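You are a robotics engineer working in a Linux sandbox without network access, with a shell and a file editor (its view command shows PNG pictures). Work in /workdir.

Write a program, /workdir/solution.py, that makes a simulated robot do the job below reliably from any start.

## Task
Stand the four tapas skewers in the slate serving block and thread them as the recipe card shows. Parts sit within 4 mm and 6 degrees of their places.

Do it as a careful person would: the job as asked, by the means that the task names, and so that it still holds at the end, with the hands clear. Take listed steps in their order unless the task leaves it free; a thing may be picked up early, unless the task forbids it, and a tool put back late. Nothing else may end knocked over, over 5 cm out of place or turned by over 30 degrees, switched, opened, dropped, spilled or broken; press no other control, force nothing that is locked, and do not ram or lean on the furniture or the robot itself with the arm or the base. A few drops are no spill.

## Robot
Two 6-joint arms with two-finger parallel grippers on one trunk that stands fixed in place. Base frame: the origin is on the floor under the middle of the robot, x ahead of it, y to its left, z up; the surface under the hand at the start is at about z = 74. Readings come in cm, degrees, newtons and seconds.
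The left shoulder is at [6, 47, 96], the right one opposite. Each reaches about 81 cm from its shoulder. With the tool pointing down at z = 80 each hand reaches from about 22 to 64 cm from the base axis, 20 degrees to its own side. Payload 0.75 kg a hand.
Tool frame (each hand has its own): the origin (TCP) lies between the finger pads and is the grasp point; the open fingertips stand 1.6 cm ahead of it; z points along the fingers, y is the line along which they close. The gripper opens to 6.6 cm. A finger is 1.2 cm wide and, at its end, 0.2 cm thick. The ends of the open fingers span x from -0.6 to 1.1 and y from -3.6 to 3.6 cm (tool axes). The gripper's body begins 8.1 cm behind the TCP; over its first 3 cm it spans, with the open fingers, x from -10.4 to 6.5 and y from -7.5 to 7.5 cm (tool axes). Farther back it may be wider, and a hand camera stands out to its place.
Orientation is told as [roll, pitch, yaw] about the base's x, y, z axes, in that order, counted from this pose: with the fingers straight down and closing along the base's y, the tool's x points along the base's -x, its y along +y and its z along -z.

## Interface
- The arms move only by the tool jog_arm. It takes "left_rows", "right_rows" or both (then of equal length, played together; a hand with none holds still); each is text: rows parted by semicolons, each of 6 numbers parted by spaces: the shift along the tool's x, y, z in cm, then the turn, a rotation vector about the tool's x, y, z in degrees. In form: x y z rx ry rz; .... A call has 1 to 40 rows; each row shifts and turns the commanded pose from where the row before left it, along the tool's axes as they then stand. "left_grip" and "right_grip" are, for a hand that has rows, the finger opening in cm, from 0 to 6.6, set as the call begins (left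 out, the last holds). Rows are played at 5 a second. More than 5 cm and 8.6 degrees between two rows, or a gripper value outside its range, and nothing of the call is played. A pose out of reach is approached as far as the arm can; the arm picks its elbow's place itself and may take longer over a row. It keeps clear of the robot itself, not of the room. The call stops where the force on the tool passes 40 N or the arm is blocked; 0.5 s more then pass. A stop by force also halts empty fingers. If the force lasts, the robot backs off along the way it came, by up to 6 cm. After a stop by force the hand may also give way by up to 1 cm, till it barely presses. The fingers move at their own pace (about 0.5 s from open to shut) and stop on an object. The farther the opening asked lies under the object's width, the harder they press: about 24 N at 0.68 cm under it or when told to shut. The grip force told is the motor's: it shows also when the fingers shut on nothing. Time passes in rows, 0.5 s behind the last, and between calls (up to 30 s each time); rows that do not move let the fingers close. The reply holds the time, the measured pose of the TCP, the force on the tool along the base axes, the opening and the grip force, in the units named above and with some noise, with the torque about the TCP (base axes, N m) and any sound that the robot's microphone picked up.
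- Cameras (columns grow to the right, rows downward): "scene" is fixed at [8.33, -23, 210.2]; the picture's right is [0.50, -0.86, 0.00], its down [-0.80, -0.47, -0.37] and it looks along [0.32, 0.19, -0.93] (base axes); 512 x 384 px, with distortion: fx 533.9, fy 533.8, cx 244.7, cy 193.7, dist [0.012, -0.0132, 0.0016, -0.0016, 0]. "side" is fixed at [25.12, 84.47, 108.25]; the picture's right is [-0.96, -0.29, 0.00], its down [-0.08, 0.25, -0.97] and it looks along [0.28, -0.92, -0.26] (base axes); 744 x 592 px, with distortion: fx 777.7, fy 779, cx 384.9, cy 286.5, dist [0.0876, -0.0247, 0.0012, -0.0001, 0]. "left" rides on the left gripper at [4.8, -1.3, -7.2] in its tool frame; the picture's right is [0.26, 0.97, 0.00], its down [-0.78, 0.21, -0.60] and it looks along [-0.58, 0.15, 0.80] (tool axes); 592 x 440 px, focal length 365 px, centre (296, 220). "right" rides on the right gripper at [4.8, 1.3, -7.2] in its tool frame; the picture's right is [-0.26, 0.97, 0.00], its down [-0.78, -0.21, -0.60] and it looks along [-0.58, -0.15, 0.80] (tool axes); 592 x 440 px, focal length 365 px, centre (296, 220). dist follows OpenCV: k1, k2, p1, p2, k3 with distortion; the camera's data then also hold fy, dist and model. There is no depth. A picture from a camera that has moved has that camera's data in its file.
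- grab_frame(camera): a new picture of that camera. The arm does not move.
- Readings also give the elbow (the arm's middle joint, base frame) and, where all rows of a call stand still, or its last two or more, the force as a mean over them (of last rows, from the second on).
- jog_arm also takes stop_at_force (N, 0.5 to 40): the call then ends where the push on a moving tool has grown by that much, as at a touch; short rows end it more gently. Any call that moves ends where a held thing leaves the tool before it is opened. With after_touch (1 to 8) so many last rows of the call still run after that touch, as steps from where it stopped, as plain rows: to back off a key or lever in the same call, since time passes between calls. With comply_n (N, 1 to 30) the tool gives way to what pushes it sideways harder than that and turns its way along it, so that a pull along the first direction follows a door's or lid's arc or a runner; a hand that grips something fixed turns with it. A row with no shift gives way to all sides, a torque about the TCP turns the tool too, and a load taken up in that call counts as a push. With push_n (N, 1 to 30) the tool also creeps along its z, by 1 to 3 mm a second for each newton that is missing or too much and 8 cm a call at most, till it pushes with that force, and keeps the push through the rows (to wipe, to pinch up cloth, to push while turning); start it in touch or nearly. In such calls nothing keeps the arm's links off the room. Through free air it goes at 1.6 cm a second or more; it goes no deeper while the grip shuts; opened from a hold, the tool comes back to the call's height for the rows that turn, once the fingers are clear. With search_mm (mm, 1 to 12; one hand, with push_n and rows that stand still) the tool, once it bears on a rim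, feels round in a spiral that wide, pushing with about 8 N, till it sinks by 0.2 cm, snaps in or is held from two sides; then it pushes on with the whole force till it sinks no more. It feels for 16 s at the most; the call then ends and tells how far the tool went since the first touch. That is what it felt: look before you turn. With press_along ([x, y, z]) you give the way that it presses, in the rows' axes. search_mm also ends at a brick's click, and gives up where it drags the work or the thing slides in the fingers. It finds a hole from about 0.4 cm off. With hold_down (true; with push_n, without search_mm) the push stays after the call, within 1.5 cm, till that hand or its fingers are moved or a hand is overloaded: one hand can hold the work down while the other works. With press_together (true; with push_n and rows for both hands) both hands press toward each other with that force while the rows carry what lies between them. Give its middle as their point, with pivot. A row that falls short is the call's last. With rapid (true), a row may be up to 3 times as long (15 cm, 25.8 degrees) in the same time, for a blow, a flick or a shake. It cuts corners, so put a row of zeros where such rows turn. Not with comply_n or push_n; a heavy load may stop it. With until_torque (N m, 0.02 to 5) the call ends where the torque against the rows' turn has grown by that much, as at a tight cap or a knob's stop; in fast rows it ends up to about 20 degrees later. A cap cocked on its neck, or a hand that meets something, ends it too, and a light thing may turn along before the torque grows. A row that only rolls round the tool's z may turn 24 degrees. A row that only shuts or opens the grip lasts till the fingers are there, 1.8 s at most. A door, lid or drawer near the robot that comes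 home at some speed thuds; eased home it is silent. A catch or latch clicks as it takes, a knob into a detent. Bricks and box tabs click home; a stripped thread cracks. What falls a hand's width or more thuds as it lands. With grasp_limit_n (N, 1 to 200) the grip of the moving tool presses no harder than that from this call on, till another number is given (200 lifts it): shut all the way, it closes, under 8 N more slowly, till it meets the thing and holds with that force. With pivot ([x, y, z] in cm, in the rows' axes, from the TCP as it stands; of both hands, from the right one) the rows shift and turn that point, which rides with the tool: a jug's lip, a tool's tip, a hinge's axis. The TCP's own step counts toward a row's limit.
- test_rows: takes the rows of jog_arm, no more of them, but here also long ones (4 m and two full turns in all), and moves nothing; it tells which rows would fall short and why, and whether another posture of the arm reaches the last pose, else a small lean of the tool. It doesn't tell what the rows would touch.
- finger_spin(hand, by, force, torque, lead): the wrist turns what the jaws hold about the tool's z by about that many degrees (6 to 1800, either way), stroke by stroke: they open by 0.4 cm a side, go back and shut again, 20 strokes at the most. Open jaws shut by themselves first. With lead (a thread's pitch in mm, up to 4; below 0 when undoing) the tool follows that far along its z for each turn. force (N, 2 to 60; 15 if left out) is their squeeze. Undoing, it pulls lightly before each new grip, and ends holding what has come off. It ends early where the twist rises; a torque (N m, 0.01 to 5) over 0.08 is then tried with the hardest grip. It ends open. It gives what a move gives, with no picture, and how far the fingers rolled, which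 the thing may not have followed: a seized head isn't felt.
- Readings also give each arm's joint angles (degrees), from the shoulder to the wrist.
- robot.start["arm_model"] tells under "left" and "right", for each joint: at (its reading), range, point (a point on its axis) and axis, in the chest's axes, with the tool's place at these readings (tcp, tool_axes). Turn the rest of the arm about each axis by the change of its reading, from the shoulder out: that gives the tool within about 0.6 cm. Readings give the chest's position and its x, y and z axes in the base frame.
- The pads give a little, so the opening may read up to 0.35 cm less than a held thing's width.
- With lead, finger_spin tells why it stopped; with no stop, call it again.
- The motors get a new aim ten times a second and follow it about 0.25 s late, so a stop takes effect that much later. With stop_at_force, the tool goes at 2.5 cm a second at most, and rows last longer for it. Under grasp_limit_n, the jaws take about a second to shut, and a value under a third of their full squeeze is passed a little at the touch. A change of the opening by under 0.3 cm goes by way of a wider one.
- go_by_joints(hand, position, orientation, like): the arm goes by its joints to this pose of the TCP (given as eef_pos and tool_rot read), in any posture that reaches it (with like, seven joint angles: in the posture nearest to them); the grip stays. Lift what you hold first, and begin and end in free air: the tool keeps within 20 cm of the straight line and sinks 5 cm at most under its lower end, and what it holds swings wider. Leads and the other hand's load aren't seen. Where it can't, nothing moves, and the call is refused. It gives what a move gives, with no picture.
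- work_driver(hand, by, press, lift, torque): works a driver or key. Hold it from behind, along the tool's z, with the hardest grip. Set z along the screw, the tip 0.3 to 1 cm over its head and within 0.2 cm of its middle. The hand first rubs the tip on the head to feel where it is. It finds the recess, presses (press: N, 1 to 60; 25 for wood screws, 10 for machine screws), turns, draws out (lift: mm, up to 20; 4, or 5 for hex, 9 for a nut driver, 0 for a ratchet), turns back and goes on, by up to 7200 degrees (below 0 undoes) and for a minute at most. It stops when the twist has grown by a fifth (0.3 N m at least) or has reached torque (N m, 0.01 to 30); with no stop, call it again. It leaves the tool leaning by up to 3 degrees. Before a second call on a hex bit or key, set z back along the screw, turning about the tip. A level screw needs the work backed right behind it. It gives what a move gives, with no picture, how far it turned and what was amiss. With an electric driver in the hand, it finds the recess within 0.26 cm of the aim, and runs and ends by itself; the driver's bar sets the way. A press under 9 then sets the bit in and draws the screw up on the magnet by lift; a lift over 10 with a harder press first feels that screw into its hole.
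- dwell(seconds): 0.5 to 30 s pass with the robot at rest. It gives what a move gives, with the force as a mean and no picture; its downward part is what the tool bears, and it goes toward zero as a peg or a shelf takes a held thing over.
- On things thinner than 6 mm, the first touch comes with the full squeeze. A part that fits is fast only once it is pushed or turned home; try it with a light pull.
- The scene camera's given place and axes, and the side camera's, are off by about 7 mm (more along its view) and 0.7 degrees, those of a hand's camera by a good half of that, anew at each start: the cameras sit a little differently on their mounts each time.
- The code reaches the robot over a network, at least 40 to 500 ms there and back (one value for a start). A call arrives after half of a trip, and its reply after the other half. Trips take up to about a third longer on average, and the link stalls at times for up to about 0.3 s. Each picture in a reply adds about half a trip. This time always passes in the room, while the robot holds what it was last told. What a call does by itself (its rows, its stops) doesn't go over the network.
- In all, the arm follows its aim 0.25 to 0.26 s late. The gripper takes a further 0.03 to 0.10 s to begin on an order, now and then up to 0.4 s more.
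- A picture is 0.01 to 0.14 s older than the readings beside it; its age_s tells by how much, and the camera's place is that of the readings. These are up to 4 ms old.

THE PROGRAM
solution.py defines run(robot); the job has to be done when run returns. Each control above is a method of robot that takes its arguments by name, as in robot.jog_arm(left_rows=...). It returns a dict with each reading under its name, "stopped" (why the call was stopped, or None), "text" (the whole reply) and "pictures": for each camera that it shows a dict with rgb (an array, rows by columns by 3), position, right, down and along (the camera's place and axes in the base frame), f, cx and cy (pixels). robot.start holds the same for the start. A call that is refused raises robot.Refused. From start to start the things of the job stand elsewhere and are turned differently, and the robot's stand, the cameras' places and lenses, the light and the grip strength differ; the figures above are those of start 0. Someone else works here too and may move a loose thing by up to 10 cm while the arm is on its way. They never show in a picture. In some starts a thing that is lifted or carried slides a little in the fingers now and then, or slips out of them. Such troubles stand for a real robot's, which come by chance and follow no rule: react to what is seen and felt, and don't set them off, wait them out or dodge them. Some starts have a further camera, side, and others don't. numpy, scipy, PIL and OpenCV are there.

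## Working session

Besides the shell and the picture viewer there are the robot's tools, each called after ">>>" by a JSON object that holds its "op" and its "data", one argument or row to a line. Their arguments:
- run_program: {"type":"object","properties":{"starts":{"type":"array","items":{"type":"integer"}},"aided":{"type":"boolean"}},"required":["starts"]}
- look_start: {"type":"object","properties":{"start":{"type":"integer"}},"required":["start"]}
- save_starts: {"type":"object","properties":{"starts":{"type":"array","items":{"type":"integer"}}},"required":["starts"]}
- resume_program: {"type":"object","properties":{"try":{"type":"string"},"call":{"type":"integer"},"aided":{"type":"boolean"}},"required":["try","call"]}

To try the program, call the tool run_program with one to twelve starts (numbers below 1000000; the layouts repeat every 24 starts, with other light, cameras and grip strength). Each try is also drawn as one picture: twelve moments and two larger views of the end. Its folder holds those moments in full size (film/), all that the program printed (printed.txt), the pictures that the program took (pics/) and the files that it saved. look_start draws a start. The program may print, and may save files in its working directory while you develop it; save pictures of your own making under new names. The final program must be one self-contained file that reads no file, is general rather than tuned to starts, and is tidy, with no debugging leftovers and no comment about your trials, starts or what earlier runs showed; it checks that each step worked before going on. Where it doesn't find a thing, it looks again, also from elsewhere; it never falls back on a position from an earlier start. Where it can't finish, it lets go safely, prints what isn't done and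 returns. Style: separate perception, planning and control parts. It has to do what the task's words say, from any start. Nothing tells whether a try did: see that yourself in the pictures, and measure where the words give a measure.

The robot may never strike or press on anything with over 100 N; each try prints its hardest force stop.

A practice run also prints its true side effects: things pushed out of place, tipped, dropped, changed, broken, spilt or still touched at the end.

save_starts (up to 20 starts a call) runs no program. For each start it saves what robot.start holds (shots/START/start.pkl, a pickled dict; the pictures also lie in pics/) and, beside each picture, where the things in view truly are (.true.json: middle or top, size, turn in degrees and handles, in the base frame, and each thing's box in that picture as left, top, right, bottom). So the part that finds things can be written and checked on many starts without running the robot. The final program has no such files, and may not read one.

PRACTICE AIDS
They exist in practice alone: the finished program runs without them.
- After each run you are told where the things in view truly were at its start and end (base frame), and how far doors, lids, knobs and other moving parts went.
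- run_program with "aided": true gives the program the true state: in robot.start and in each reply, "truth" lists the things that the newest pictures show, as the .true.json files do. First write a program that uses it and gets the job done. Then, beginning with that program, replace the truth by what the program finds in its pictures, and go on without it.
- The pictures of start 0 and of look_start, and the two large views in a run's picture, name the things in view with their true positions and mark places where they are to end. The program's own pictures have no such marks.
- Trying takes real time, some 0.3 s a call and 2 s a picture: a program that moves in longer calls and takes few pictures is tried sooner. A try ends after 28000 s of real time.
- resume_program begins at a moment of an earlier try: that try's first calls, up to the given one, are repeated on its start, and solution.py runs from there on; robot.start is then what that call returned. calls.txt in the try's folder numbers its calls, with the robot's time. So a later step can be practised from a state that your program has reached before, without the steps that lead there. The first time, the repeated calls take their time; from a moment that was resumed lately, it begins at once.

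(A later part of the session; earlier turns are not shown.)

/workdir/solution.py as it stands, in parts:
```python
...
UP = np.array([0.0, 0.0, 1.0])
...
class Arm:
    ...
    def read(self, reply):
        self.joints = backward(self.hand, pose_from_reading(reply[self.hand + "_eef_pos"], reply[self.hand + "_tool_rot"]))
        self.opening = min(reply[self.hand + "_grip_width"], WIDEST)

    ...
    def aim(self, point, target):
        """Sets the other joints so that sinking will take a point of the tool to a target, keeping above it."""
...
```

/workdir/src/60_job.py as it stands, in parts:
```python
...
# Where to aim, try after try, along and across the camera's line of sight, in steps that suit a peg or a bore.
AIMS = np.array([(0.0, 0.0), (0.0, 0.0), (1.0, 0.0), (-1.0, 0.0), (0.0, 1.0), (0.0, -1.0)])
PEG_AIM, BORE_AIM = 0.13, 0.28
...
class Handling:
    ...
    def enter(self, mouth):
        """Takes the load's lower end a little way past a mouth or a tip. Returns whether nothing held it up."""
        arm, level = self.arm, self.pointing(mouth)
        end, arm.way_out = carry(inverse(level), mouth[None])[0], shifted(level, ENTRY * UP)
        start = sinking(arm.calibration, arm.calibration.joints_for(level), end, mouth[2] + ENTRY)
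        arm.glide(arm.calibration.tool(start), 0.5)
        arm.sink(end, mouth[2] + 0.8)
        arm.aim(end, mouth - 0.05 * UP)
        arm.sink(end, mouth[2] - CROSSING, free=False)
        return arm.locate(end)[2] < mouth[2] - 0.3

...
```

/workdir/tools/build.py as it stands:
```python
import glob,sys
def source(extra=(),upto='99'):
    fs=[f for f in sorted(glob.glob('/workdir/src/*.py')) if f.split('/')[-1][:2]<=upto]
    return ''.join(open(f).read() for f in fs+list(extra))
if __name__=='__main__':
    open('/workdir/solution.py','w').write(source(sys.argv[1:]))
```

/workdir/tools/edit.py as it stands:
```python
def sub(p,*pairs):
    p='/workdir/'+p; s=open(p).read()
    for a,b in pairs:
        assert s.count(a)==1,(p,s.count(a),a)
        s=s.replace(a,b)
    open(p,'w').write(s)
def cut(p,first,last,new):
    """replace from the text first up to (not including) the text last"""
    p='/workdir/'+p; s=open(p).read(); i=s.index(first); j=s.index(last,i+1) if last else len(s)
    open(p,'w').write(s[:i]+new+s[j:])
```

```bash
cd /workdir; cat src/40_room.py; ls runs; ls runs/021
```

```text
# =============================================================================
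# Planning: reach, clearance and routes
# =============================================================================

LOWEST_JOINTS = np.radians([-130.0, -55.0, -70.0, -130.0, 10.0, -168.0])
HIGHEST_JOINTS = np.radians([130.0, 69.6, 78.0, 130.0, 122.0, 168.0])
# How readily each joint takes part in a fine move; the fewer joints move, the less their friction spoils it.
MOBILITY = np.array([1.0, 1000.0, 0.04, 0.04, 1.0, 0.0])
SHOULDER_JOINT = np.eye(6)[1]
LONGEST_SPAN = 60.0
AMPLE = 2.5
PALM_POINTS = np.concatenate([body.corners for body in PALM])


def strain(calibration, tools):
    """A cost for each tool pose that grows toward the limits of the arm, and is infinite beyond them."""
    joints, span = calibration.joints_for(tools), calibration.span(tools)
    _, shoulder, _, forearm, pitch, roll = np.moveaxis(np.degrees(joints), -1, 0)
    cost = (excess(span - 56.0, 3.0) + excess(shoulder - 63.0, 4.0) + excess(32.0 - pitch, 10.0)
            + excess(pitch - 108.0, 10.0) + (forearm / 70.0) ** 2 + (roll / 170.0) ** 2)
    within = np.all((joints > LOWEST_JOINTS) & (joints < HIGHEST_JOINTS), -1) & (span < LONGEST_SPAN)
    return np.where(within, cost, np.inf)


def hand_distance(points, openings):
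    """The distance of points, given in the tool's frame, from the hand."""
    folded = points.copy()
    folded[:, 1] = np.abs(folded[:, 1]) - openings / 2
    return np.min([body.distance(folded) for body in FINGER_BODIES] + [body.distance(points) - 0.1 for body in PALM], 0)


class Room:
    """What a hand has to keep clear of: some things, and all that is below a floor."""

    def __init__(self, things, floor=TABLE):
        self.floor = floor
        self.skin = np.concatenate([carry(thing.pose, thing.shape.skin) for thing in things])
        self.tree = KDTree(self.skin)
        self.slabs = [(thing.shape.parts[0], inverse(thing.pose)) for thing in things if thing.name in SLABS]
        self.slabs.append((PEDESTAL, np.eye(4)))

    def above_slabs(self, points):
        return np.min([points[..., 2] - self.floor] + [body.distance(carry(back, points.reshape(-1, 3))).reshape(
            points.shape[:-1]) for body, back in self.slabs], 0)

    def clearance(self, hand, tools, opening, load=None):
        """The gap, up to an ample one, that each tool pose leaves; the load is a thing posed in the tool's frame."""
        openings = np.broadcast_to(opening, len(tools))
        finger = FINGER + np.multiply.outer(openings / 2, [0.0, 1.0, 0.0])[:, None]
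        fingers = np.concatenate([finger, finger * [1.0, -1.0, 1.0]], 1)
        tips = np.where(fingers[..., 2] > 0.0, 4.0, 1.0)
        gaps = np.minimum((self.above_slabs(carry(tools, fingers)) * tips).min(1),
                          self.above_slabs(carry(tools, PALM_POINTS)).min(1) - 0.1)
        for first in range(0, len(tools), 100):
            batch = slice(first, first + 100)
            gaps[batch] = np.minimum(gaps[batch], self.skin_gaps(hand, tools[batch], openings[batch]))
        if load is not None:
            beads = carry(tools @ load.pose, load.shape.beads[:, :3])
            near = self.tree.query(beads, distance_upper_bound=6.0)[0]
            gaps = np.minimum(gaps, (np.minimum(near, self.above_slabs(beads)) - load.shape.beads[:, 3]).min(1))
        return np.minimum(gaps, AMPLE)

    def skin_gaps(self, hand, tools, openings):
        gaps = np.full(len(tools), AMPLE)
        wrists = place(tools) - HAND_LENGTH * tools[:, :3, 2]
        middles = 0.5 * (wrists + place(tools))
        skin = self.skin[np.all((self.skin > middles.min(0) - 16.0) & (self.skin < middles.max(0) + 16.0), 1)]
        which, point = np.nonzero(np.sum(skin * skin, 1) - 2 * middles @ skin.T < 16.0**2 - np.sum(middles**2, 1)[:, None])
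        local = np.einsum("ni,nij->nj", skin[point] - place(tools)[which], axes(tools)[which])
        near = (local[:, 2] < 1.7 + AMPLE) & ((local[:, 2] < -6.8 + AMPLE) | (np.abs(local[:, 0]) < 2.7 + AMPLE))
        np.minimum.at(gaps, which[near], hand_distance(local[near], openings[which[near]]))
        tall = self.skin[self.skin[:, 2] > TABLE + 8.0][::3]
        if len(tall):
            forearms = linkage(hand, backward(hand, tools))[0] - wrists
            offsets = tall - wrists[:, None]
            along = np.clip(np.einsum("mni,mi->mn", offsets, forearms) / FOREARM**2, 0.0, 1.0)
            gaps = np.minimum(gaps, np.linalg.norm(offsets - along[..., None] * forearms[:, None], axis=2).min(1) - 4.5)
        return gaps


def raised(hand, tool, height):
    """A tool pose lifted to a height, and drawn toward the shoulder as far as that takes."""
    tool = shifted(tool, max(0.0, height - place(tool)[2]) * UP)
    wrist = wrist_offset(hand, tool)
    beyond = np.linalg.norm(wrist[:2]) - np.sqrt((LONGEST_SPAN - 1.5) ** 2 - wrist[2] ** 2)
    return shifted(tool, -max(0.0, beyond) * unit(wrist * [1.0, 1.0, 0.0]))


def straight(calibration, start, end, step):
    """Joint readings along the straight way between two tool poses, about a step apart."""
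    distance, angle = gap(start, end)
    count = int(np.ceil(max(distance, 30.0 * angle, 1e-3) / step))
    return calibration.joints_for(between(start, end, np.arange(1, count + 1) / count))


def swing(calibration, start, end, step):
    """Joint readings that change evenly between two tool poses."""
    first, last = calibration.joints_for(start), calibration.joints_for(end)
    count = int(np.ceil(max(gap(start, end)[0], 30.0 * np.abs(last - first).max(), 1e-3) / step))
    return np.linspace(first, last, count + 1)[1:]


def creeping(calibration, joints, point, target):
    """Joint readings near others that have a point of the tool at a target; the shoulder sees to the height."""
    for _ in range(2):
        probes = carry(calibration.tool(joints + 1e-4 * np.eye(7, 6, -1)), point[None])[:, 0]
        slopes = (probes[1:] - probes[0]) / 1e-4
        weighted = MOBILITY[:, None] * slopes
        joints = joints + weighted @ np.linalg.solve(slopes.T @ weighted, target - probes[0])
    return joints


def sinking(calibration, joints, point, height):
    """Joint readings to which the shoulder alone leads, with a point of the tool at a height."""
    for _ in range(2):
        here, lower = carry(calibration.tool(joints + np.outer([0.0, 1e-4], SHOULDER_JOINT)), point[None])[:, 0, 2]
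        joints = joints + SHOULDER_JOINT * 1e-4 * (height - here) / (lower - here)
    return joints


def route(calibration, room, start, goal, opening, load=None):
    """Joint readings on a way to a goal that passes over whatever lies between; None if there is none."""
    hand, best = calibration.hand, (np.inf, None)
    for height in (0.0, 83.0, 88.0, 93.0, 97.0, 102.0, 108.0):
        over = [raised(hand, tool, height) if place(tool)[2] < height else tool for tool in (start, goal)]
        joints = np.concatenate([straight(calibration, start, over[0], 1.0), swing(calibration, *over, 1.0),
                                 straight(calibration, over[1], goal, 1.0)])
        tools = calibration.tool(joints)
        gaps = room.clearance(hand, tools, opening, load)
        gone = np.linalg.norm(place(tools)[:, None] - [place(start), place(goal)], axis=2)
        lack = np.max(np.minimum(AMPLE - 0.3, np.min(0.8 * gaps[[0, -1]] + 0.1 * gone, 1)) - gaps)
        if np.all((joints > LOWEST_JOINTS - 0.05) & (joints < HIGHEST_JOINTS + 0.05)) and lack < best[0]:
            best = (lack, joints if gaps.min() >= min(0.0, gaps[0] - 0.1) else None)
        if best[0] <= 0.0:
            break
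    return best[1]
002_start1
004_start0
005_start19
005_start20
005_start5
006_start17
007_start10
009_start18
009_start20
010_start1
010_start11
010_start13
010_start14
010_start15
010_start16
010_start19
010_start2
010_start21
010_start22
010_start23
010_start6
011_start21
012_start20
012_start3
012_start7
013_start20
013_start3
013_start7
014_start20
015_start20
015_start7
016_start12
016_start20
016_start3
016_start4
016_start9
017_start24
017_start25
017_start26
017_start29
017_start30
017_start31
017_start32
017_start35
017_start36
017_start37
017_start38
017_start39
018_start24
018_start29
018_start36
018_start39
019_start24
019_start29
019_start36
019_start38
020_start24
020_start29
020_start36
020_start39
021_start72
021_start73
021_start74
021_start75
021_start76
021_start77
021_start78
021_start79
021_start80
021_start81
021_start82
021_start83ls: cannot access 'runs/021': No such file or directory
```

```bash
cd /workdir; cat dev/trace.py; cat dev/record.py; grep -h "enter" runs/021_start7[2-6]/notes.txt | grep -i skewer | cut -c1-260 | head -50
```

```text
def _trace():
    g = globals(); R = []
    def note(*a): R[0].note(*a)
    def tru(name, at):
        c = [t for t in R[0].truth or [] if SHORT.get(t['name']) == name]
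        if not c: return ''
        t = min(c, key=lambda t: np.linalg.norm(np.array(t['centre']) - at)); return 'TRUE %s y%.0f t%.0f' % (t['centre'], t['yaw'], t['tilt'])
    def wrap(owner, name, before=None, after=None):
        f = g[name] if owner is None else getattr(owner, name)
        def w(*a, **k):
            if before: before(*a, **k)
            r = f(*a, **k)
            if after: after(r, *a, **k)
            return r
        if owner is None: g[name] = w
        else: setattr(owner, name, w)
    def show(t): return '%s %s t%.0f h%.0f' % (t.name, place(t.pose), np.degrees(tilt_of(t.pose)), np.degrees(own_heading(t)))
    def state(W):
        n = len(R[0].calls) - 1
        pickle.dump(dict(errors={h: c.errors for h, c in W.calibrations.items()}, wood={h: c.wood for h, c in W.calibrations.items()},
             slabs=[(t.name, t.pose) for t in W.table.slabs], loose=[(t.name, t.pose) for t in W.table.loose], stacks=[[(t.name, t.pose) for t in s] for s in W.table.stacks],
             loads={h: a.load and (a.load.name, a.load.pose) for h, a in W.arms.items()}), open('state_%04d.pkl' % n, 'wb'))
    WP = []  # hooks_first
    import os
    START = int(os.getcwd().split('start')[-1]) if 'start' in os.getcwd() else -1
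    if 'hooks' in g: g['hooks'](START, wrap, note, WP)
    wrap(Workplace, '__init__', after=lambda r, s, *a: WP.append(s))
    wrap(None, 'calibrate', after=lambda r, *a: note('calibrated', r))
    wrap(None, 'next_move', before=lambda *a: state(WP[0]), after=lambda m, *a: note('=== NONE' if m is None else '=== %s %s -> %s cost %.1f lean %.0f drop %.1f open %.1f' % (m.hand, show(m.thing), m.berth.hole if m.berth.hole is not None else place(m.berth.pose), m.cost, np.degrees(tilt_of(m.pick.tool)), m.way.drop, m.pick.opening)))
    wrap(Table, 'update', after=lambda r, s, v: note('update', len(v), 'views; missing', dict(s.missing()), 'stacks', [len(x) for x in s.stacks], 'blk', place(s.block.pose), [show(t) for t in s.loose if is_lying(t)]))
    wrap(Table, 'follow', after=lambda r, s, t, v, b: note(' follow %.2f' % r.merit, show(r.thing), 'd', place(r.thing.pose) - place(t.pose), len(v)))
    wrap(None, 'fit_seated', after=lambda r, t, v, b: note(' seated %.2f' % r.merit, t.name, place(r.thing.pose) - place(t.pose), 't%.1f' % np.degrees(tilt_of(r.thing.pose)), 'yaw %.1f' % np.degrees(off_square(own_heading(r.thing) - heading_of(WP[0].table.block.pose[:3, 0]))) if t.name == 'manchego' else '', len(v), tru(t.name, place(t.pose))))
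    wrap(Handling, 'track', after=lambda r, s, v: note(' track', show(s.thing)))
    wrap(None, 'fit_held', after=lambda r, l, v: note(' held %.2f' % r.merit, place(r.thing.pose), 'moved %.2f %.1f' % (gap(l.pose, r.thing.pose)[0], np.degrees(gap(l.pose, r.thing.pose)[1])), 'axis', r.thing.pose[:3, 2], 'w %.2f' % v.opening))
    wrap(Handling, 'find_hole', after=lambda r, s, v: note(' hole', r - place(s.berth.pose) + UP, len(v)))
    wrap(None, 'fit_standing', after=lambda r, t, v, *a: len(a) > 1 and note(' tip %.2f' % r.edges, along_axis(Thing('skewer', r.pose), SKEWER_TIP) - along_axis(t, SKEWER_TIP), 't%.1f' % np.degrees(tilt_of(r.pose)), len(v), tru('skewer', place(t.pose))))
    CR = []
    AIM = []
    def crept(r, s, *a, **k):
        if not AIM: return
        end, m = AIM; Rr = about(2, heading_of(m - SHOULDER[s.hand]))
        CR.append('%.0f,%.0f/%.2f' % (*((s.locate(end, sinking(s.calibration, s.joints, end, m[2] - 0.05)) - m) @ Rr)[:2] * 100, s.locate(end)[2] - m[2]))
    wrap(Arm, 'creep', after=crept)
    def entering(s, m): CR.clear(); AIM[:] = [carry(inverse(s.pointing(m)), m[None])[0], m]
    wrap(Handling, 'enter', before=entering, after=lambda r, s, m: (AIM.clear(), note(' enter', r, *CR, R[0].last.get(s.arm.hand + '_force'), 'p%.0f r%.0f' % tuple(np.degrees(s.arm.joints[[4, 3]])))))
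    wrap(Handling, 'slide_home', after=lambda r, s, m, mid: note(' home', place(s.arm.tool) - place(s.pointing(mid - (s.berth.entry - ENTRY - s.way.drop) * UP)), R[0].last.get(s.arm.hand + '_force')))
    wrap(None, 'set_right', before=lambda w, p: (CR.clear(), state(w), note('=== right', show(p))), after=lambda r, w, p: note(' righted', r, *CR))
    wrap(None, 'lay_down', before=lambda w, a: note('=== lay down'))
    for E in (Setback, Rethink):
        def init(s, *a, E=E): Exception.__init__(s, *a); note('!!!', E.__name__, *a)
        E.__init__ = init
    g['TROUBLES'] = (Setback,)
    inner = g['run']
    def run(robot):
        R.append(Recorder(robot))
        try: inner(R[0])
        except Exception:
            import traceback; note(traceback.format_exc()); print(traceback.format_exc()[-500:])
        R[0].save(); note('END cpu %.0f clock %.0f' % (time.process_time(), R[0].last.get('clock', 0)))
    g['run'] = run
_trace()


# ---- development only
import pickle, time
class Recorder:
    def __init__(s, robot):
        s.robot = robot; s.Refused = robot.Refused; s.start = robot.start; s.calls = []; s.notes = []; s.truth = robot.start.get('truth')
        s.calls.append(('start', {}, s.clean(robot.start)))
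    def clean(s, r):
        d = {k: v for k, v in r.items() if k != 'pictures'}
        d['pictures'] = {c: {a: b for a, b in p.items() if a != 'rgb'} for c, p in r.get('pictures', {}).items()}
        return d
    def __getattr__(s, name):
        def call(**kw):
            try: r = getattr(s.robot, name)(**kw)
            except s.Refused as e:
                s.calls.append((name, kw, str(e))); raise
            s.calls.append((name, kw, s.clean(r))); s.last = r
            if r.get('truth'): s.truth = r['truth']
            if len(s.calls) % 50 == 0: s.save()
            return r
        return call
    def note(s, *a):
        with open('notes.txt', 'a') as f: print(len(s.calls) - 1, *a, file=f)
    def save(s): pickle.dump(s.calls, open('calls.pkl', 'wb'))
np.set_printoptions(precision=2, suppress=True, linewidth=220)
SHORT={'slate serving block':'block','tapas skewer':'skewer','chorizo slice':'chorizo','manchego cube':'manchego','green olive':'olive','gherkin chunk':'gherkin','pearl onion':'onion','cherry tomato':'tomato'}
def truethings(T):
    out=[]
    for t in T:
        if t['name'] not in SHORT: continue
        n=SHORT[t['name']]; c=np.array(t['centre'],float)
        if n=='block': c[2]-=1.7
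        if n=='skewer': c[2]-=3.1
        th=Thing(n,frame(c,about(2,np.radians(t['yaw'])))); th.tilt=t['tilt']; out.append(th)
    return out
```

```bash
cd /workdir; for d in runs/021_start*; do awk -v d=$d '/===/{cur=$3" "$4} /enter/{ if (cur ~ /skewer/) print substr(d,15), cur, $0}' $d/notes.txt; done | cut -c1-250
```

```text
72 right skewer 105  enter False 12,15/0.64 3,10/0.56 2,-10/0.54 -7,4/0.54 -1,-5/0.78 -1,-5/0.79 4,9/0.75 2,-28/0.77 -1,-25/0.64 -10,-6/-0.02 [-0.5, 1.3, 5.0] p23 r41
72 right skewer 118  enter False -10,23/0.42 6,6/0.80 -15,13/0.26 2,3/0.57 2,-3/-0.21 [-3.0, -1.5, 3.4] p23 r41
72 right skewer 129  enter False -5,20/0.75 -3,-0/0.73 4,-2/-0.04 [-5.2, -5.0, 6.1] p26 r36
72 right skewer 143  enter True -23,1/0.72 -8,-5/0.98 7,8/1.22 -3,16/1.05 2,3/1.24 1,-10/-0.47 [-2.6, -1.2, 4.7] p14 r20
72 right skewer 177  enter True 5,-7/0.98 -17,-8/0.73 -2,-10/1.01 7,-11/1.12 -4,6/1.04 -4,11/1.03 0,3/0.86 7,7/-0.52 [0.9, -0.5, 2.0] p24 r-11
72 right skewer 243  enter True 23,-1/1.12 7,-24/1.04 -10,-4/0.77 1,13/0.71 -1,-13/0.74 10,6/0.79 -18,-4/0.71 0,14/0.71 -1,14/0.71 5,-4/-0.49 [0.7, -0.1, 1.6] p34 r-62
72 left skewer 275  enter True -21,-26/1.36 17,-6/1.65 -19,-18/1.70 7,9/1.62 -1,-4/1.68 8,2/-0.62 [0.0, -0.7, 2.7] p59 r-55
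73 right skewer 101  enter False -9,8/0.90 -0,9/1.10 2,10/1.11 3,1/0.99 11,-3/0.09 [-0.9, -0.7, 5.7] p23 r2
73 right skewer 114  enter False 7,7/1.14 -7,-15/1.03 -0,-8/1.13 0,0/1.16 19,2/0.08 [-0.9, -0.4, 6.1] p24 r2
73 right skewer 130  enter False 11,19/1.50 2,13/1.37 -9,-10/1.40 7,23/1.59 6,-21/1.59 -7,-21/1.36 2,3/1.65 19,7/0.07 [-7.3, -4.3, 7.6] p25 r3
73 right skewer 148  enter False 10,-2/0.33 -27,-20/0.10 7,-5/0.58 -5,-2/0.45 20,7/0.73 2,6/0.35 -13,-10/0.11 -9,5/0.21 19,-4/0.62 17,-11/-0.28 [-0.8, -0.5, 0.8] p25 r-16
73 right skewer 166  enter True -13,9/0.93 8,9/1.23 -20,-11/0.90 -2,-17/1.25 -1,-9/1.27 -0,-5/1.31 7,3/1.15 -12,5/1.00 -13,-2/1.05 6,-15/-0.69 [-1.9, -2.8, 1.5] p29 r-12
73 right skewer 193  enter False 3,2/0.47 12,3/0.01 [-3.5, -2.9, 5.6] p37 r2
73 right skewer 206  enter True 14,-15/1.12 -4,-13/1.01 8,-18/1.06 -1,4/0.85 3,-4/-0.56 [-1.5, -1.9, 1.9] p39 r2
73 right skewer 241  enter True 9,18/0.82 -12,10/0.80 -11,8/0.81 -11,-10/0.81 10,-7/0.92 8,6/0.94 5,-10/0.90 5,-13/0.90 -13,0/0.84 2,4/-0.89 [-0.8, -1.2, 2.1] p37 r-0
73 right skewer 253  enter True -8,-18/0.74 2,-4/0.80 9,-3/-0.73 [0.9, 0.7, 2.1] p41 r6
73 right skewer 280  enter True 2,-4/0.74 13,-1/-0.62 [0.1, 0.6, 2.6] p37 r-25
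74 right skewer 100  enter True 2,3/1.01 6,8/-0.60 [-3.4, -2.4, 2.7] p30 r-1
74 left skewer 128  enter True -2,-1/0.96 -3,-1/-0.78 [-4.1, 3.0, 2.3] p26 r25
74 left skewer 157  enter True -3,14/1.00 -9,17/0.96 2,3/1.05 7,4/-0.75 [-3.1, 1.8, 1.7] p28 r-10
74 left skewer 192  enter True 9,-9/0.39 11,-4/0.41 -7,-8/0.21 7,6/0.54 -6,-1/0.41 8,9/0.44 8,5/0.47 -17,-3/0.48 -4,1/0.57 9,-2/-0.61 [-3.9, 1.0, 1.9] p68 r-30
75 right skewer 106  enter True -12,-18/0.51 16,6/0.73 1,10/0.65 -4,11/0.64 -5,2/0.81 -4,1/0.83 11,-0/-0.75 [-1.2, -4.5, 3.5] p31 r7
75 right skewer 141  enter True -9,-10/0.48 4,-4/0.72 -9,-3/0.57 -7,-4/0.60 20,11/0.47 18,5/0.41 7,-1/0.41 -5,9/0.41 -5,6/0.43 3,11/-0.49 [0.4, 1.0, 1.7] p54 r-24
75 right skewer 169  enter True -6,-8/0.94 -4,2/0.98 10,3/-0.79 [-0.2, 1.5, 1.8] p41 r16
75 right skewer 198  enter True 10,-5/0.93 -8,8/0.89 2,-1/0.94 13,1/-0.61 [-0.4, -0.1, 2.4] p34 r29
76 right skewer 107  enter False -4,-4/0.66 24,5/1.17 -6,-0/0.81 -9,6/0.92 8,3/1.23 7,11/1.25 4,-7/1.28 0,19/1.25 6,5/1.31 13,11/0.05 [-5.0, -4.3, 6.0] p27 r-9
76 right skewer 120  enter False -2,-16/0.71 -1,-19/0.89 4,-11/1.10 3,1/1.12 21,8/0.09 [-0.5, -0.9, 4.7] p30 r31
76 right skewer 138  enter False 13,12/0.96 -1,10/0.79 -5,7/0.81 20,8/1.05 2,9/0.80 -18,-15/0.64 -1,6/0.93 9,-0/1.04 -4,1/1.08 4,-0/0.04 [-1.4, -1.0, 7.1] p26 r-12
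76 right skewer 156  enter True -31,-18/0.70 19,-50/1.51 -17,13/1.18 9,2/1.63 16,7/1.71 -12,-7/1.47 16,-10/1.72 6,1/1.66 5,2/1.65 11,-1/-0.41 [2.9, 1.9, 2.9] p29 r33
76 right skewer 175  enter True -27,-13/0.34 24,-16/0.79 -1,-15/0.40 -6,2/0.47 1,8/0.87 2,7/0.83 -8,5/0.70 2,-10/1.01 -13,3/0.98 2,-15/-0.73 [-2.0, -2.7, 2.2] p39 r9
76 right skewer 211  enter True -9,-4/-0.30 6,-9/0.84 -20,-2/-0.10 5,-6/0.29 -24,-7/-0.05 1,6/0.29 -12,7/0.10 3,-5/0.24 -13,-7/-0.06 -11,-12/-0.82 [-0.3, 0.2, 2.1] p28 r12
76 right skewer 230  enter True -32,15/0.15 24,12/0.32 -17,11/0.04 11,-8/0.32 -9,-10/0.00 7,-12/0.26 -12,-0/0.02 5,-2/0.26 -19,-3/0.08 -0,-1/-0.33 [2.2, 2.2, 4.4] p42 r6
76 right skewer 258  enter True -2,-9/0.30 -1,3/-0.08 18,-4/-0.75 [0.9, 0.7, 3.6] p35 r-28
76 left skewer 290  enter True 11,32/0.63 -14,-27/0.66 13,-18/0.84 9,4/0.81 -2,4/0.81 10,5/-0.62 [2.6, -1.5, 1.4] p75 r-41
77 right skewer 121  enter False -4,9/0.63 -6,5/0.72 4,15/0.93 7,17/0.91 0,-5/0.77 -4,-39/0.73 9,-15/0.89 -1,-3/0.58 11,-14/0.07 [-0.3, 0.3, 3.4] p23 r-35
77 right skewer 138  enter False -9,29/0.56 17,-7/1.08 -16,-5/0.22 6,6/0.56 -14,-9/0.32 -11,-7/0.09 2,-6/0.62 1,-1/0.23 18,0/0.00 [-4.6, -4.4, 3.9] p19 r19
77 right skewer 149  enter False 14,-16/0.49 -2,-4/0.15 0,-3/-0.08 [-0.8, -1.0, 1.5] p19 r20
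77 right skewer 167  enter True 4,-12/0.92 -9,8/0.71 -4,13/0.97 11,4/1.11 -10,-12/0.84 -5,-7/0.91 -3,-7/0.94 9,3/1.08 8,3/1.05 12,-1/-0.62 [-2.9, -2.6, 3.1] p19 r18
77 right skewer 202  enter False -9,-9/0.82 -8,2/0.85 24,15/1.60 -31,12/1.03 8,7/1.38 9,-5/1.34 -9,-11/1.09 -3,-10/1.14 2,-7/1.12 18,-3/-0.07 [-2.1, -1.6, 8.0] p33 r-4
77 right skewer 212  enter False -3,-1/0.56 7,-2/-0.28 [0.1, 0.3, 0.8] p31 r-3
77 right skewer 230  enter False 9,-16/0.74 -25,-19/0.52 4,-13/0.94 -14,-3/0.66 7,-1/0.99 -8,-2/0.94 6,-1/1.06 -6,-2/0.91 29,2/1.25 53,5/0.02 [-0.5, -1.7, 9.2] p36 r-3
77 right skewer 244  enter True 14,26/0.91 -16,-8/0.65 2,-13/0.75 2,-6/0.75 0,-1/0.75 22,-2/-0.76 [-2.4, -1.4, 2.6] p35 r10
77 right skewer 274  enter True -3,-16/0.50 10,-17/0.53 -25,3/0.46 -2,-0/0.63 -4,-6/-0.49 [-3.2, -1.7, 2.8] p51 r13
77 right skewer 310  enter True -5,1/0.76 -1,7/0.81 4,-4/0.86 -2,-6/0.85 3,-7/1.08 11,3/1.11 -6,2/1.07 21,1/1.12 -4,-3/0.98 7,-3/-0.62 [-2.4, -2.1, 2.8] p39 r-14
78 right skewer 106  enter False 10,12/0.57 -20,12/0.52 23,-16/0.60 -16,1/0.59 -15,1/0.62 9,-0/1.15 12,-9/1.15 -13,11/0.87 17,-6/1.08 27,-13/0.02 [-3.6, -3.5, 8.7] p59 r35
78 right skewer 122  enter True -6,5/1.04 2,-6/1.08 4,9/1.10 -14,2/0.99 -6,-4/1.08 -1,11/1.12 1,-1/1.13 11,1/-0.53 [-0.6, 0.1, 3.3] p27 r8
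78 right skewer 149  enter True 4,2/0.75 6,1/-0.68 [-1.0, -1.6, 2.7] p32 r17
78 right skewer 184  enter True -17,19/1.05 -0,17/1.17 -11,1/1.16 8,5/1.28 9,2/1.28 -9,-17/1.25 20,13/1.33 9,7/1.24 -15,-8/1.12 2,8/-0.52 [0.1, 1.1, 1.8] p34 r-24
78 right skewer 213  enter True -10,-7/0.96 -4,-10/0.99 -3,3/1.03 21,4/-0.67 [0.0, -0.8, 1.9] p32 r-15
79 right skewer 99  enter True -11,1/0.94 -5,10/1.00 -4,-1/1.02 11,2/-0.55 [-2.8, -2.6, 2.9] p30 r10
79 right skewer 134  enter True 5,-15/0.54 -22,6/0.42 9,-3/0.64 10,2/0.67 4,10/0.59 5,-1/0.57 -23,7/0.55 11,-9/0.86 15,4/0.88 16,-0/-0.87 [-0.2, 0.3, 2.3] p36 r5
79 right skewer 163  enter True -8,-2/0.66 15,-8/0.69 -3,2/0.67 8,0/-0.53 [0.0, -0.1, 1.5] p52 r25
79 right skewer 194  enter True 8,-3/0.75 -15,3/0.69 -12,17/0.74 -3,5/0.77 -0,4/0.80 15,1/-0.66 [-1.1, -0.5, 2.4] p36 r27
80 right skewer 106  enter True 14,-14/0.99 -4,6/1.01 -4,6/1.02 -3,6/1.03 -6,6/1.06 6,6/1.07 -21,-1/1.09 -9,-7/1.15 -7,-5/1.16 17,-2/-0.74 [-0.2, 0.8, 4.2] p78 r18
80 right skewer 141  enter True -15,2/0.93 -10,-2/0.93 -6,-3/0.95 0,9/0.97 3,9/0.97 -13,7/0.98 -3,-10/1.00 20,5/0.96 13,2/0.97 21,-5/-0.73 [1.5, -0.1, 3.1] p69 r32
80 right skewer 170  enter True 33,10/0.92 -25,8/0.99 5,-1/0.93 18,-10/-0.72 [0.0, 1.4, 3.0] p59 r30
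80 right skewer 199  enter True -16,-1/0.89 -11,1/0.88 3,-3/0.94 6,10/-0.77 [0.0, 1.2, 2.3] p68 r13
81 right skewer 106  enter False 27,12/0.86 5,-11/0.69 -7,-7/0.61 -8,-4/0.62 -8,2/0.64 9,-3/0.85 3,9/0.78 -8,-8/0.72 10,11/0.90 14,1/-0.04 [-4.8, -5.7, 8.3] p29 r-34
81 right skewer 124  enter True 3,7/0.94 -13,-41/0.79 15,-8/1.02 6,26/0.88 -2,5/0.89 -7,2/0.86 -6,-15/0.84 9,-1/0.95 6,-7/0.97 2,2/-0.81 [-2.1, -1.8, 2.8] p28 r-35
81 right skewer 161  enter False -0,10/0.81 -3,10/0.76 -4,11/0.76 -6,-1/0.79 -7,2/0.79 -2,-12/0.83 -1,-13/0.86 10,-4/0.95 12,4/1.00 13,-1/-0.08 [-4.4, -5.8, 10.0] p32 r-35
81 right skewer 173  enter False 1,-13/0.73 -6,-11/0.66 3,-3/0.74 12,-2/0.05 [-3.5, -5.5, 6.9] p29 r-39
81 right skewer 186  enter False -7,-15/0.83 -4,-12/0.84 -1,-7/0.87 0,1/0.90 12,8/0.04 [-2.4, -4.0, 7.5] p41 r-40
81 right skewer 198  enter True 9,12/0.98 -18,-12/0.76 2,2/0.91 9,8/-0.50 [0.3, 1.2, 2.5] p31 r-36
81 right skewer 225  enter True -4,-2/1.01 5,4/-0.59 [1.0, 1.2, 2.9] p44 r4
81 right skewer 258  enter True 4,-3/0.58 -5,7/0.55 8,-3/0.62 8,-4/0.61 -2,-8/0.58 -3,-4/0.60 -2,-3/0.63 9,2/-0.54 [1.3, 1.0, 1.3] p38 r8
82 right skewer 98  enter True 1,3/0.87 8,-3/-0.67 [0.5, 0.5, 0.9] p38 r23
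82 right skewer 133  enter False 4,-7/0.70 -3,-7/0.67 1,6/0.91 3,7/0.92 -1,9/0.92 1,7/0.92 4,6/0.93 1,-6/0.93 1,-5/0.94 16,3/-0.11 [-1.6, -2.9, 7.5] p53 r9
82 right skewer 150  enter True -0,-28/0.93 3,5/1.20 3,5/1.20 -5,2/1.12 13,-0/1.16 3,5/1.14 -2,-11/1.15 -3,1/1.16 13,-5/-0.89 [-1.8, -1.5, 1.6] p57 r8
82 right skewer 178  enter True 9,-4/1.13 -1,0/1.03 0,5/-0.76 [-1.3, -1.7, 3.4] p33 r-16
82 right skewer 209  enter True 1,6/1.05 -9,-7/0.98 -5,-4/0.99 -2,-5/1.00 -2,-4/1.01 17,1/-0.62 [1.2, 0.6, 2.1] p33 r14
83 right skewer 101  enter True -2,-26/0.36 8,-3/0.41 8,-4/0.45 1,4/0.42 12,-2/-0.67 [-1.8, -2.0, 1.6] p39 r3
83 right skewer 131  enter True -2,19/0.89 -11,2/0.87 -5,3/0.90 -3,2/0.92 9,-3/-0.84 [-1.2, -0.6, 1.5] p31 r-0
83 right skewer 166  enter False -7,11/0.65 5,5/0.64 7,1/0.65 -17,-8/0.68 -3,-9/0.77 2,-6/0.79 8,2/0.71 -6,0/0.74 11,-4/0.72 16,-2/-0.05 [0.3, -1.3, 7.0] p79 r24
83 right skewer 179  enter True 6,13/0.94 -22,12/0.95 -4,-4/1.01 -3,-4/1.03 14,-5/-0.84 [-2.4, -1.1, 3.1] p79 r24
83 right skewer 207  enter True -10,6/0.76 3,-0/0.78 13,-6/-0.65 [-2.2, -0.1, 2.8] p72 r20
```

```bash
cd /workdir; for d in runs/021_start*; do awk -v d=$d '/===/{cur=$3" "$4} /enter/{ if (cur !~ /skewer/) print substr(d,15), cur, $0}' $d/notes.txt; done > /tmp/e.txt; wc -l /tmp/e.txt; grep False /tmp/e.txt | cut -c1-250; cat runs/021_start*/printed.txt | grep -v "^Hole" | sort | uniq -c | sort -rn | head -30; grep -h END runs/021_start*/notes.txt
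```

```text
149 /tmp/e.txt
74 right onion 435  enter False 4,-15/0.96 -8,-0/0.76 -6,-5/0.86 2,-8/1.04 -1,6/1.06 7,-6/1.16 -1,-7/0.96 3,10/1.02 -6,15/0.97 1,9/-0.27 [-1.1, -0.5, 1.8] p31 r24
77 right gherkin 339  enter False -9,-0/0.59 2,-2/0.67 8,8/-0.09 [0.6, 0.6, 0.8] p51 r-9
77 right manchego 492  enter False -11,-2/0.55 17,7/0.73 -18,2/0.36 -1,4/0.43 7,4/-0.07 [0.4, 0.4, 1.0] p60 r-30
79 right onion 403  enter False -2,-22/0.26 -2,-5/0.41 2,-12/-0.26 [0.5, 0.6, 2.1] p53 r7
82 right chorizo 308  enter False -1,1/1.05 24,12/0.20 [-2.2, -1.8, 8.2] p82 r47
     27 The skewer did not go straight into place; trying again.
      3 Setback: the chorizo has moved.
      2 The onion did not go straight into place; trying again.
      2 Setback: the manchego has moved.
      1 The manchego did not go straight into place; trying again.
      1 The gherkin did not go straight into place; trying again.
      1 The chorizo did not go straight into place; trying again.
      1 Setback: the manchego is not where it was.
      1 Setback: the chorizo is not where it was.
      1 Setback: a skewer in the block cannot be made out.
735 END cpu 95 clock 1482
866 END cpu 110 clock 1666
803 END cpu 91 clock 1611
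672 END cpu 103 clock 1283
784 END cpu 90 clock 1646
814 END cpu 90 clock 1499
691 END cpu 104 clock 1292
669 END cpu 93 clock 1265
688 END cpu 106 clock 1304
705 END cpu 93 clock 1365
694 END cpu 99 clock 1294
689 END cpu 99 clock 1263
```

```bash
cd /workdir; cat > tools/_e.py <<'E'
from edit import *
sub('src/60_job.py',
    ("AIMS = np.array([(0.0, 0.0), (0.0, 0.0), (1.0, 0.0), (-1.0, 0.0), (0.0, 1.0), (0.0, -1.0)])",
     "AIMS = np.array([(0.0, 0.0), (0.0, 0.0), (-1.0, 0.0), (1.0, 0.0), (0.0, 1.0), (0.0, -1.0)])"),
    ("        arm.aim(end, mouth - 0.05 * UP)\n", "        arm.aim(end, mouth + 0.15 * UP)\n"))
E
python3 tools/_e.py && python3 tools/build.py dev/record.py dev/trace.py && python3 -c "import ast;ast.parse(open('solution.py').read())" && grep -n "arm.aim(\|^AIMS" solution.py
```

```text
2227:AIMS = np.array([(0.0, 0.0), (0.0, 0.0), (-1.0, 0.0), (1.0, 0.0), (0.0, 1.0), (0.0, -1.0)])
2382:        arm.aim(end, mouth + 0.15 * UP)
```

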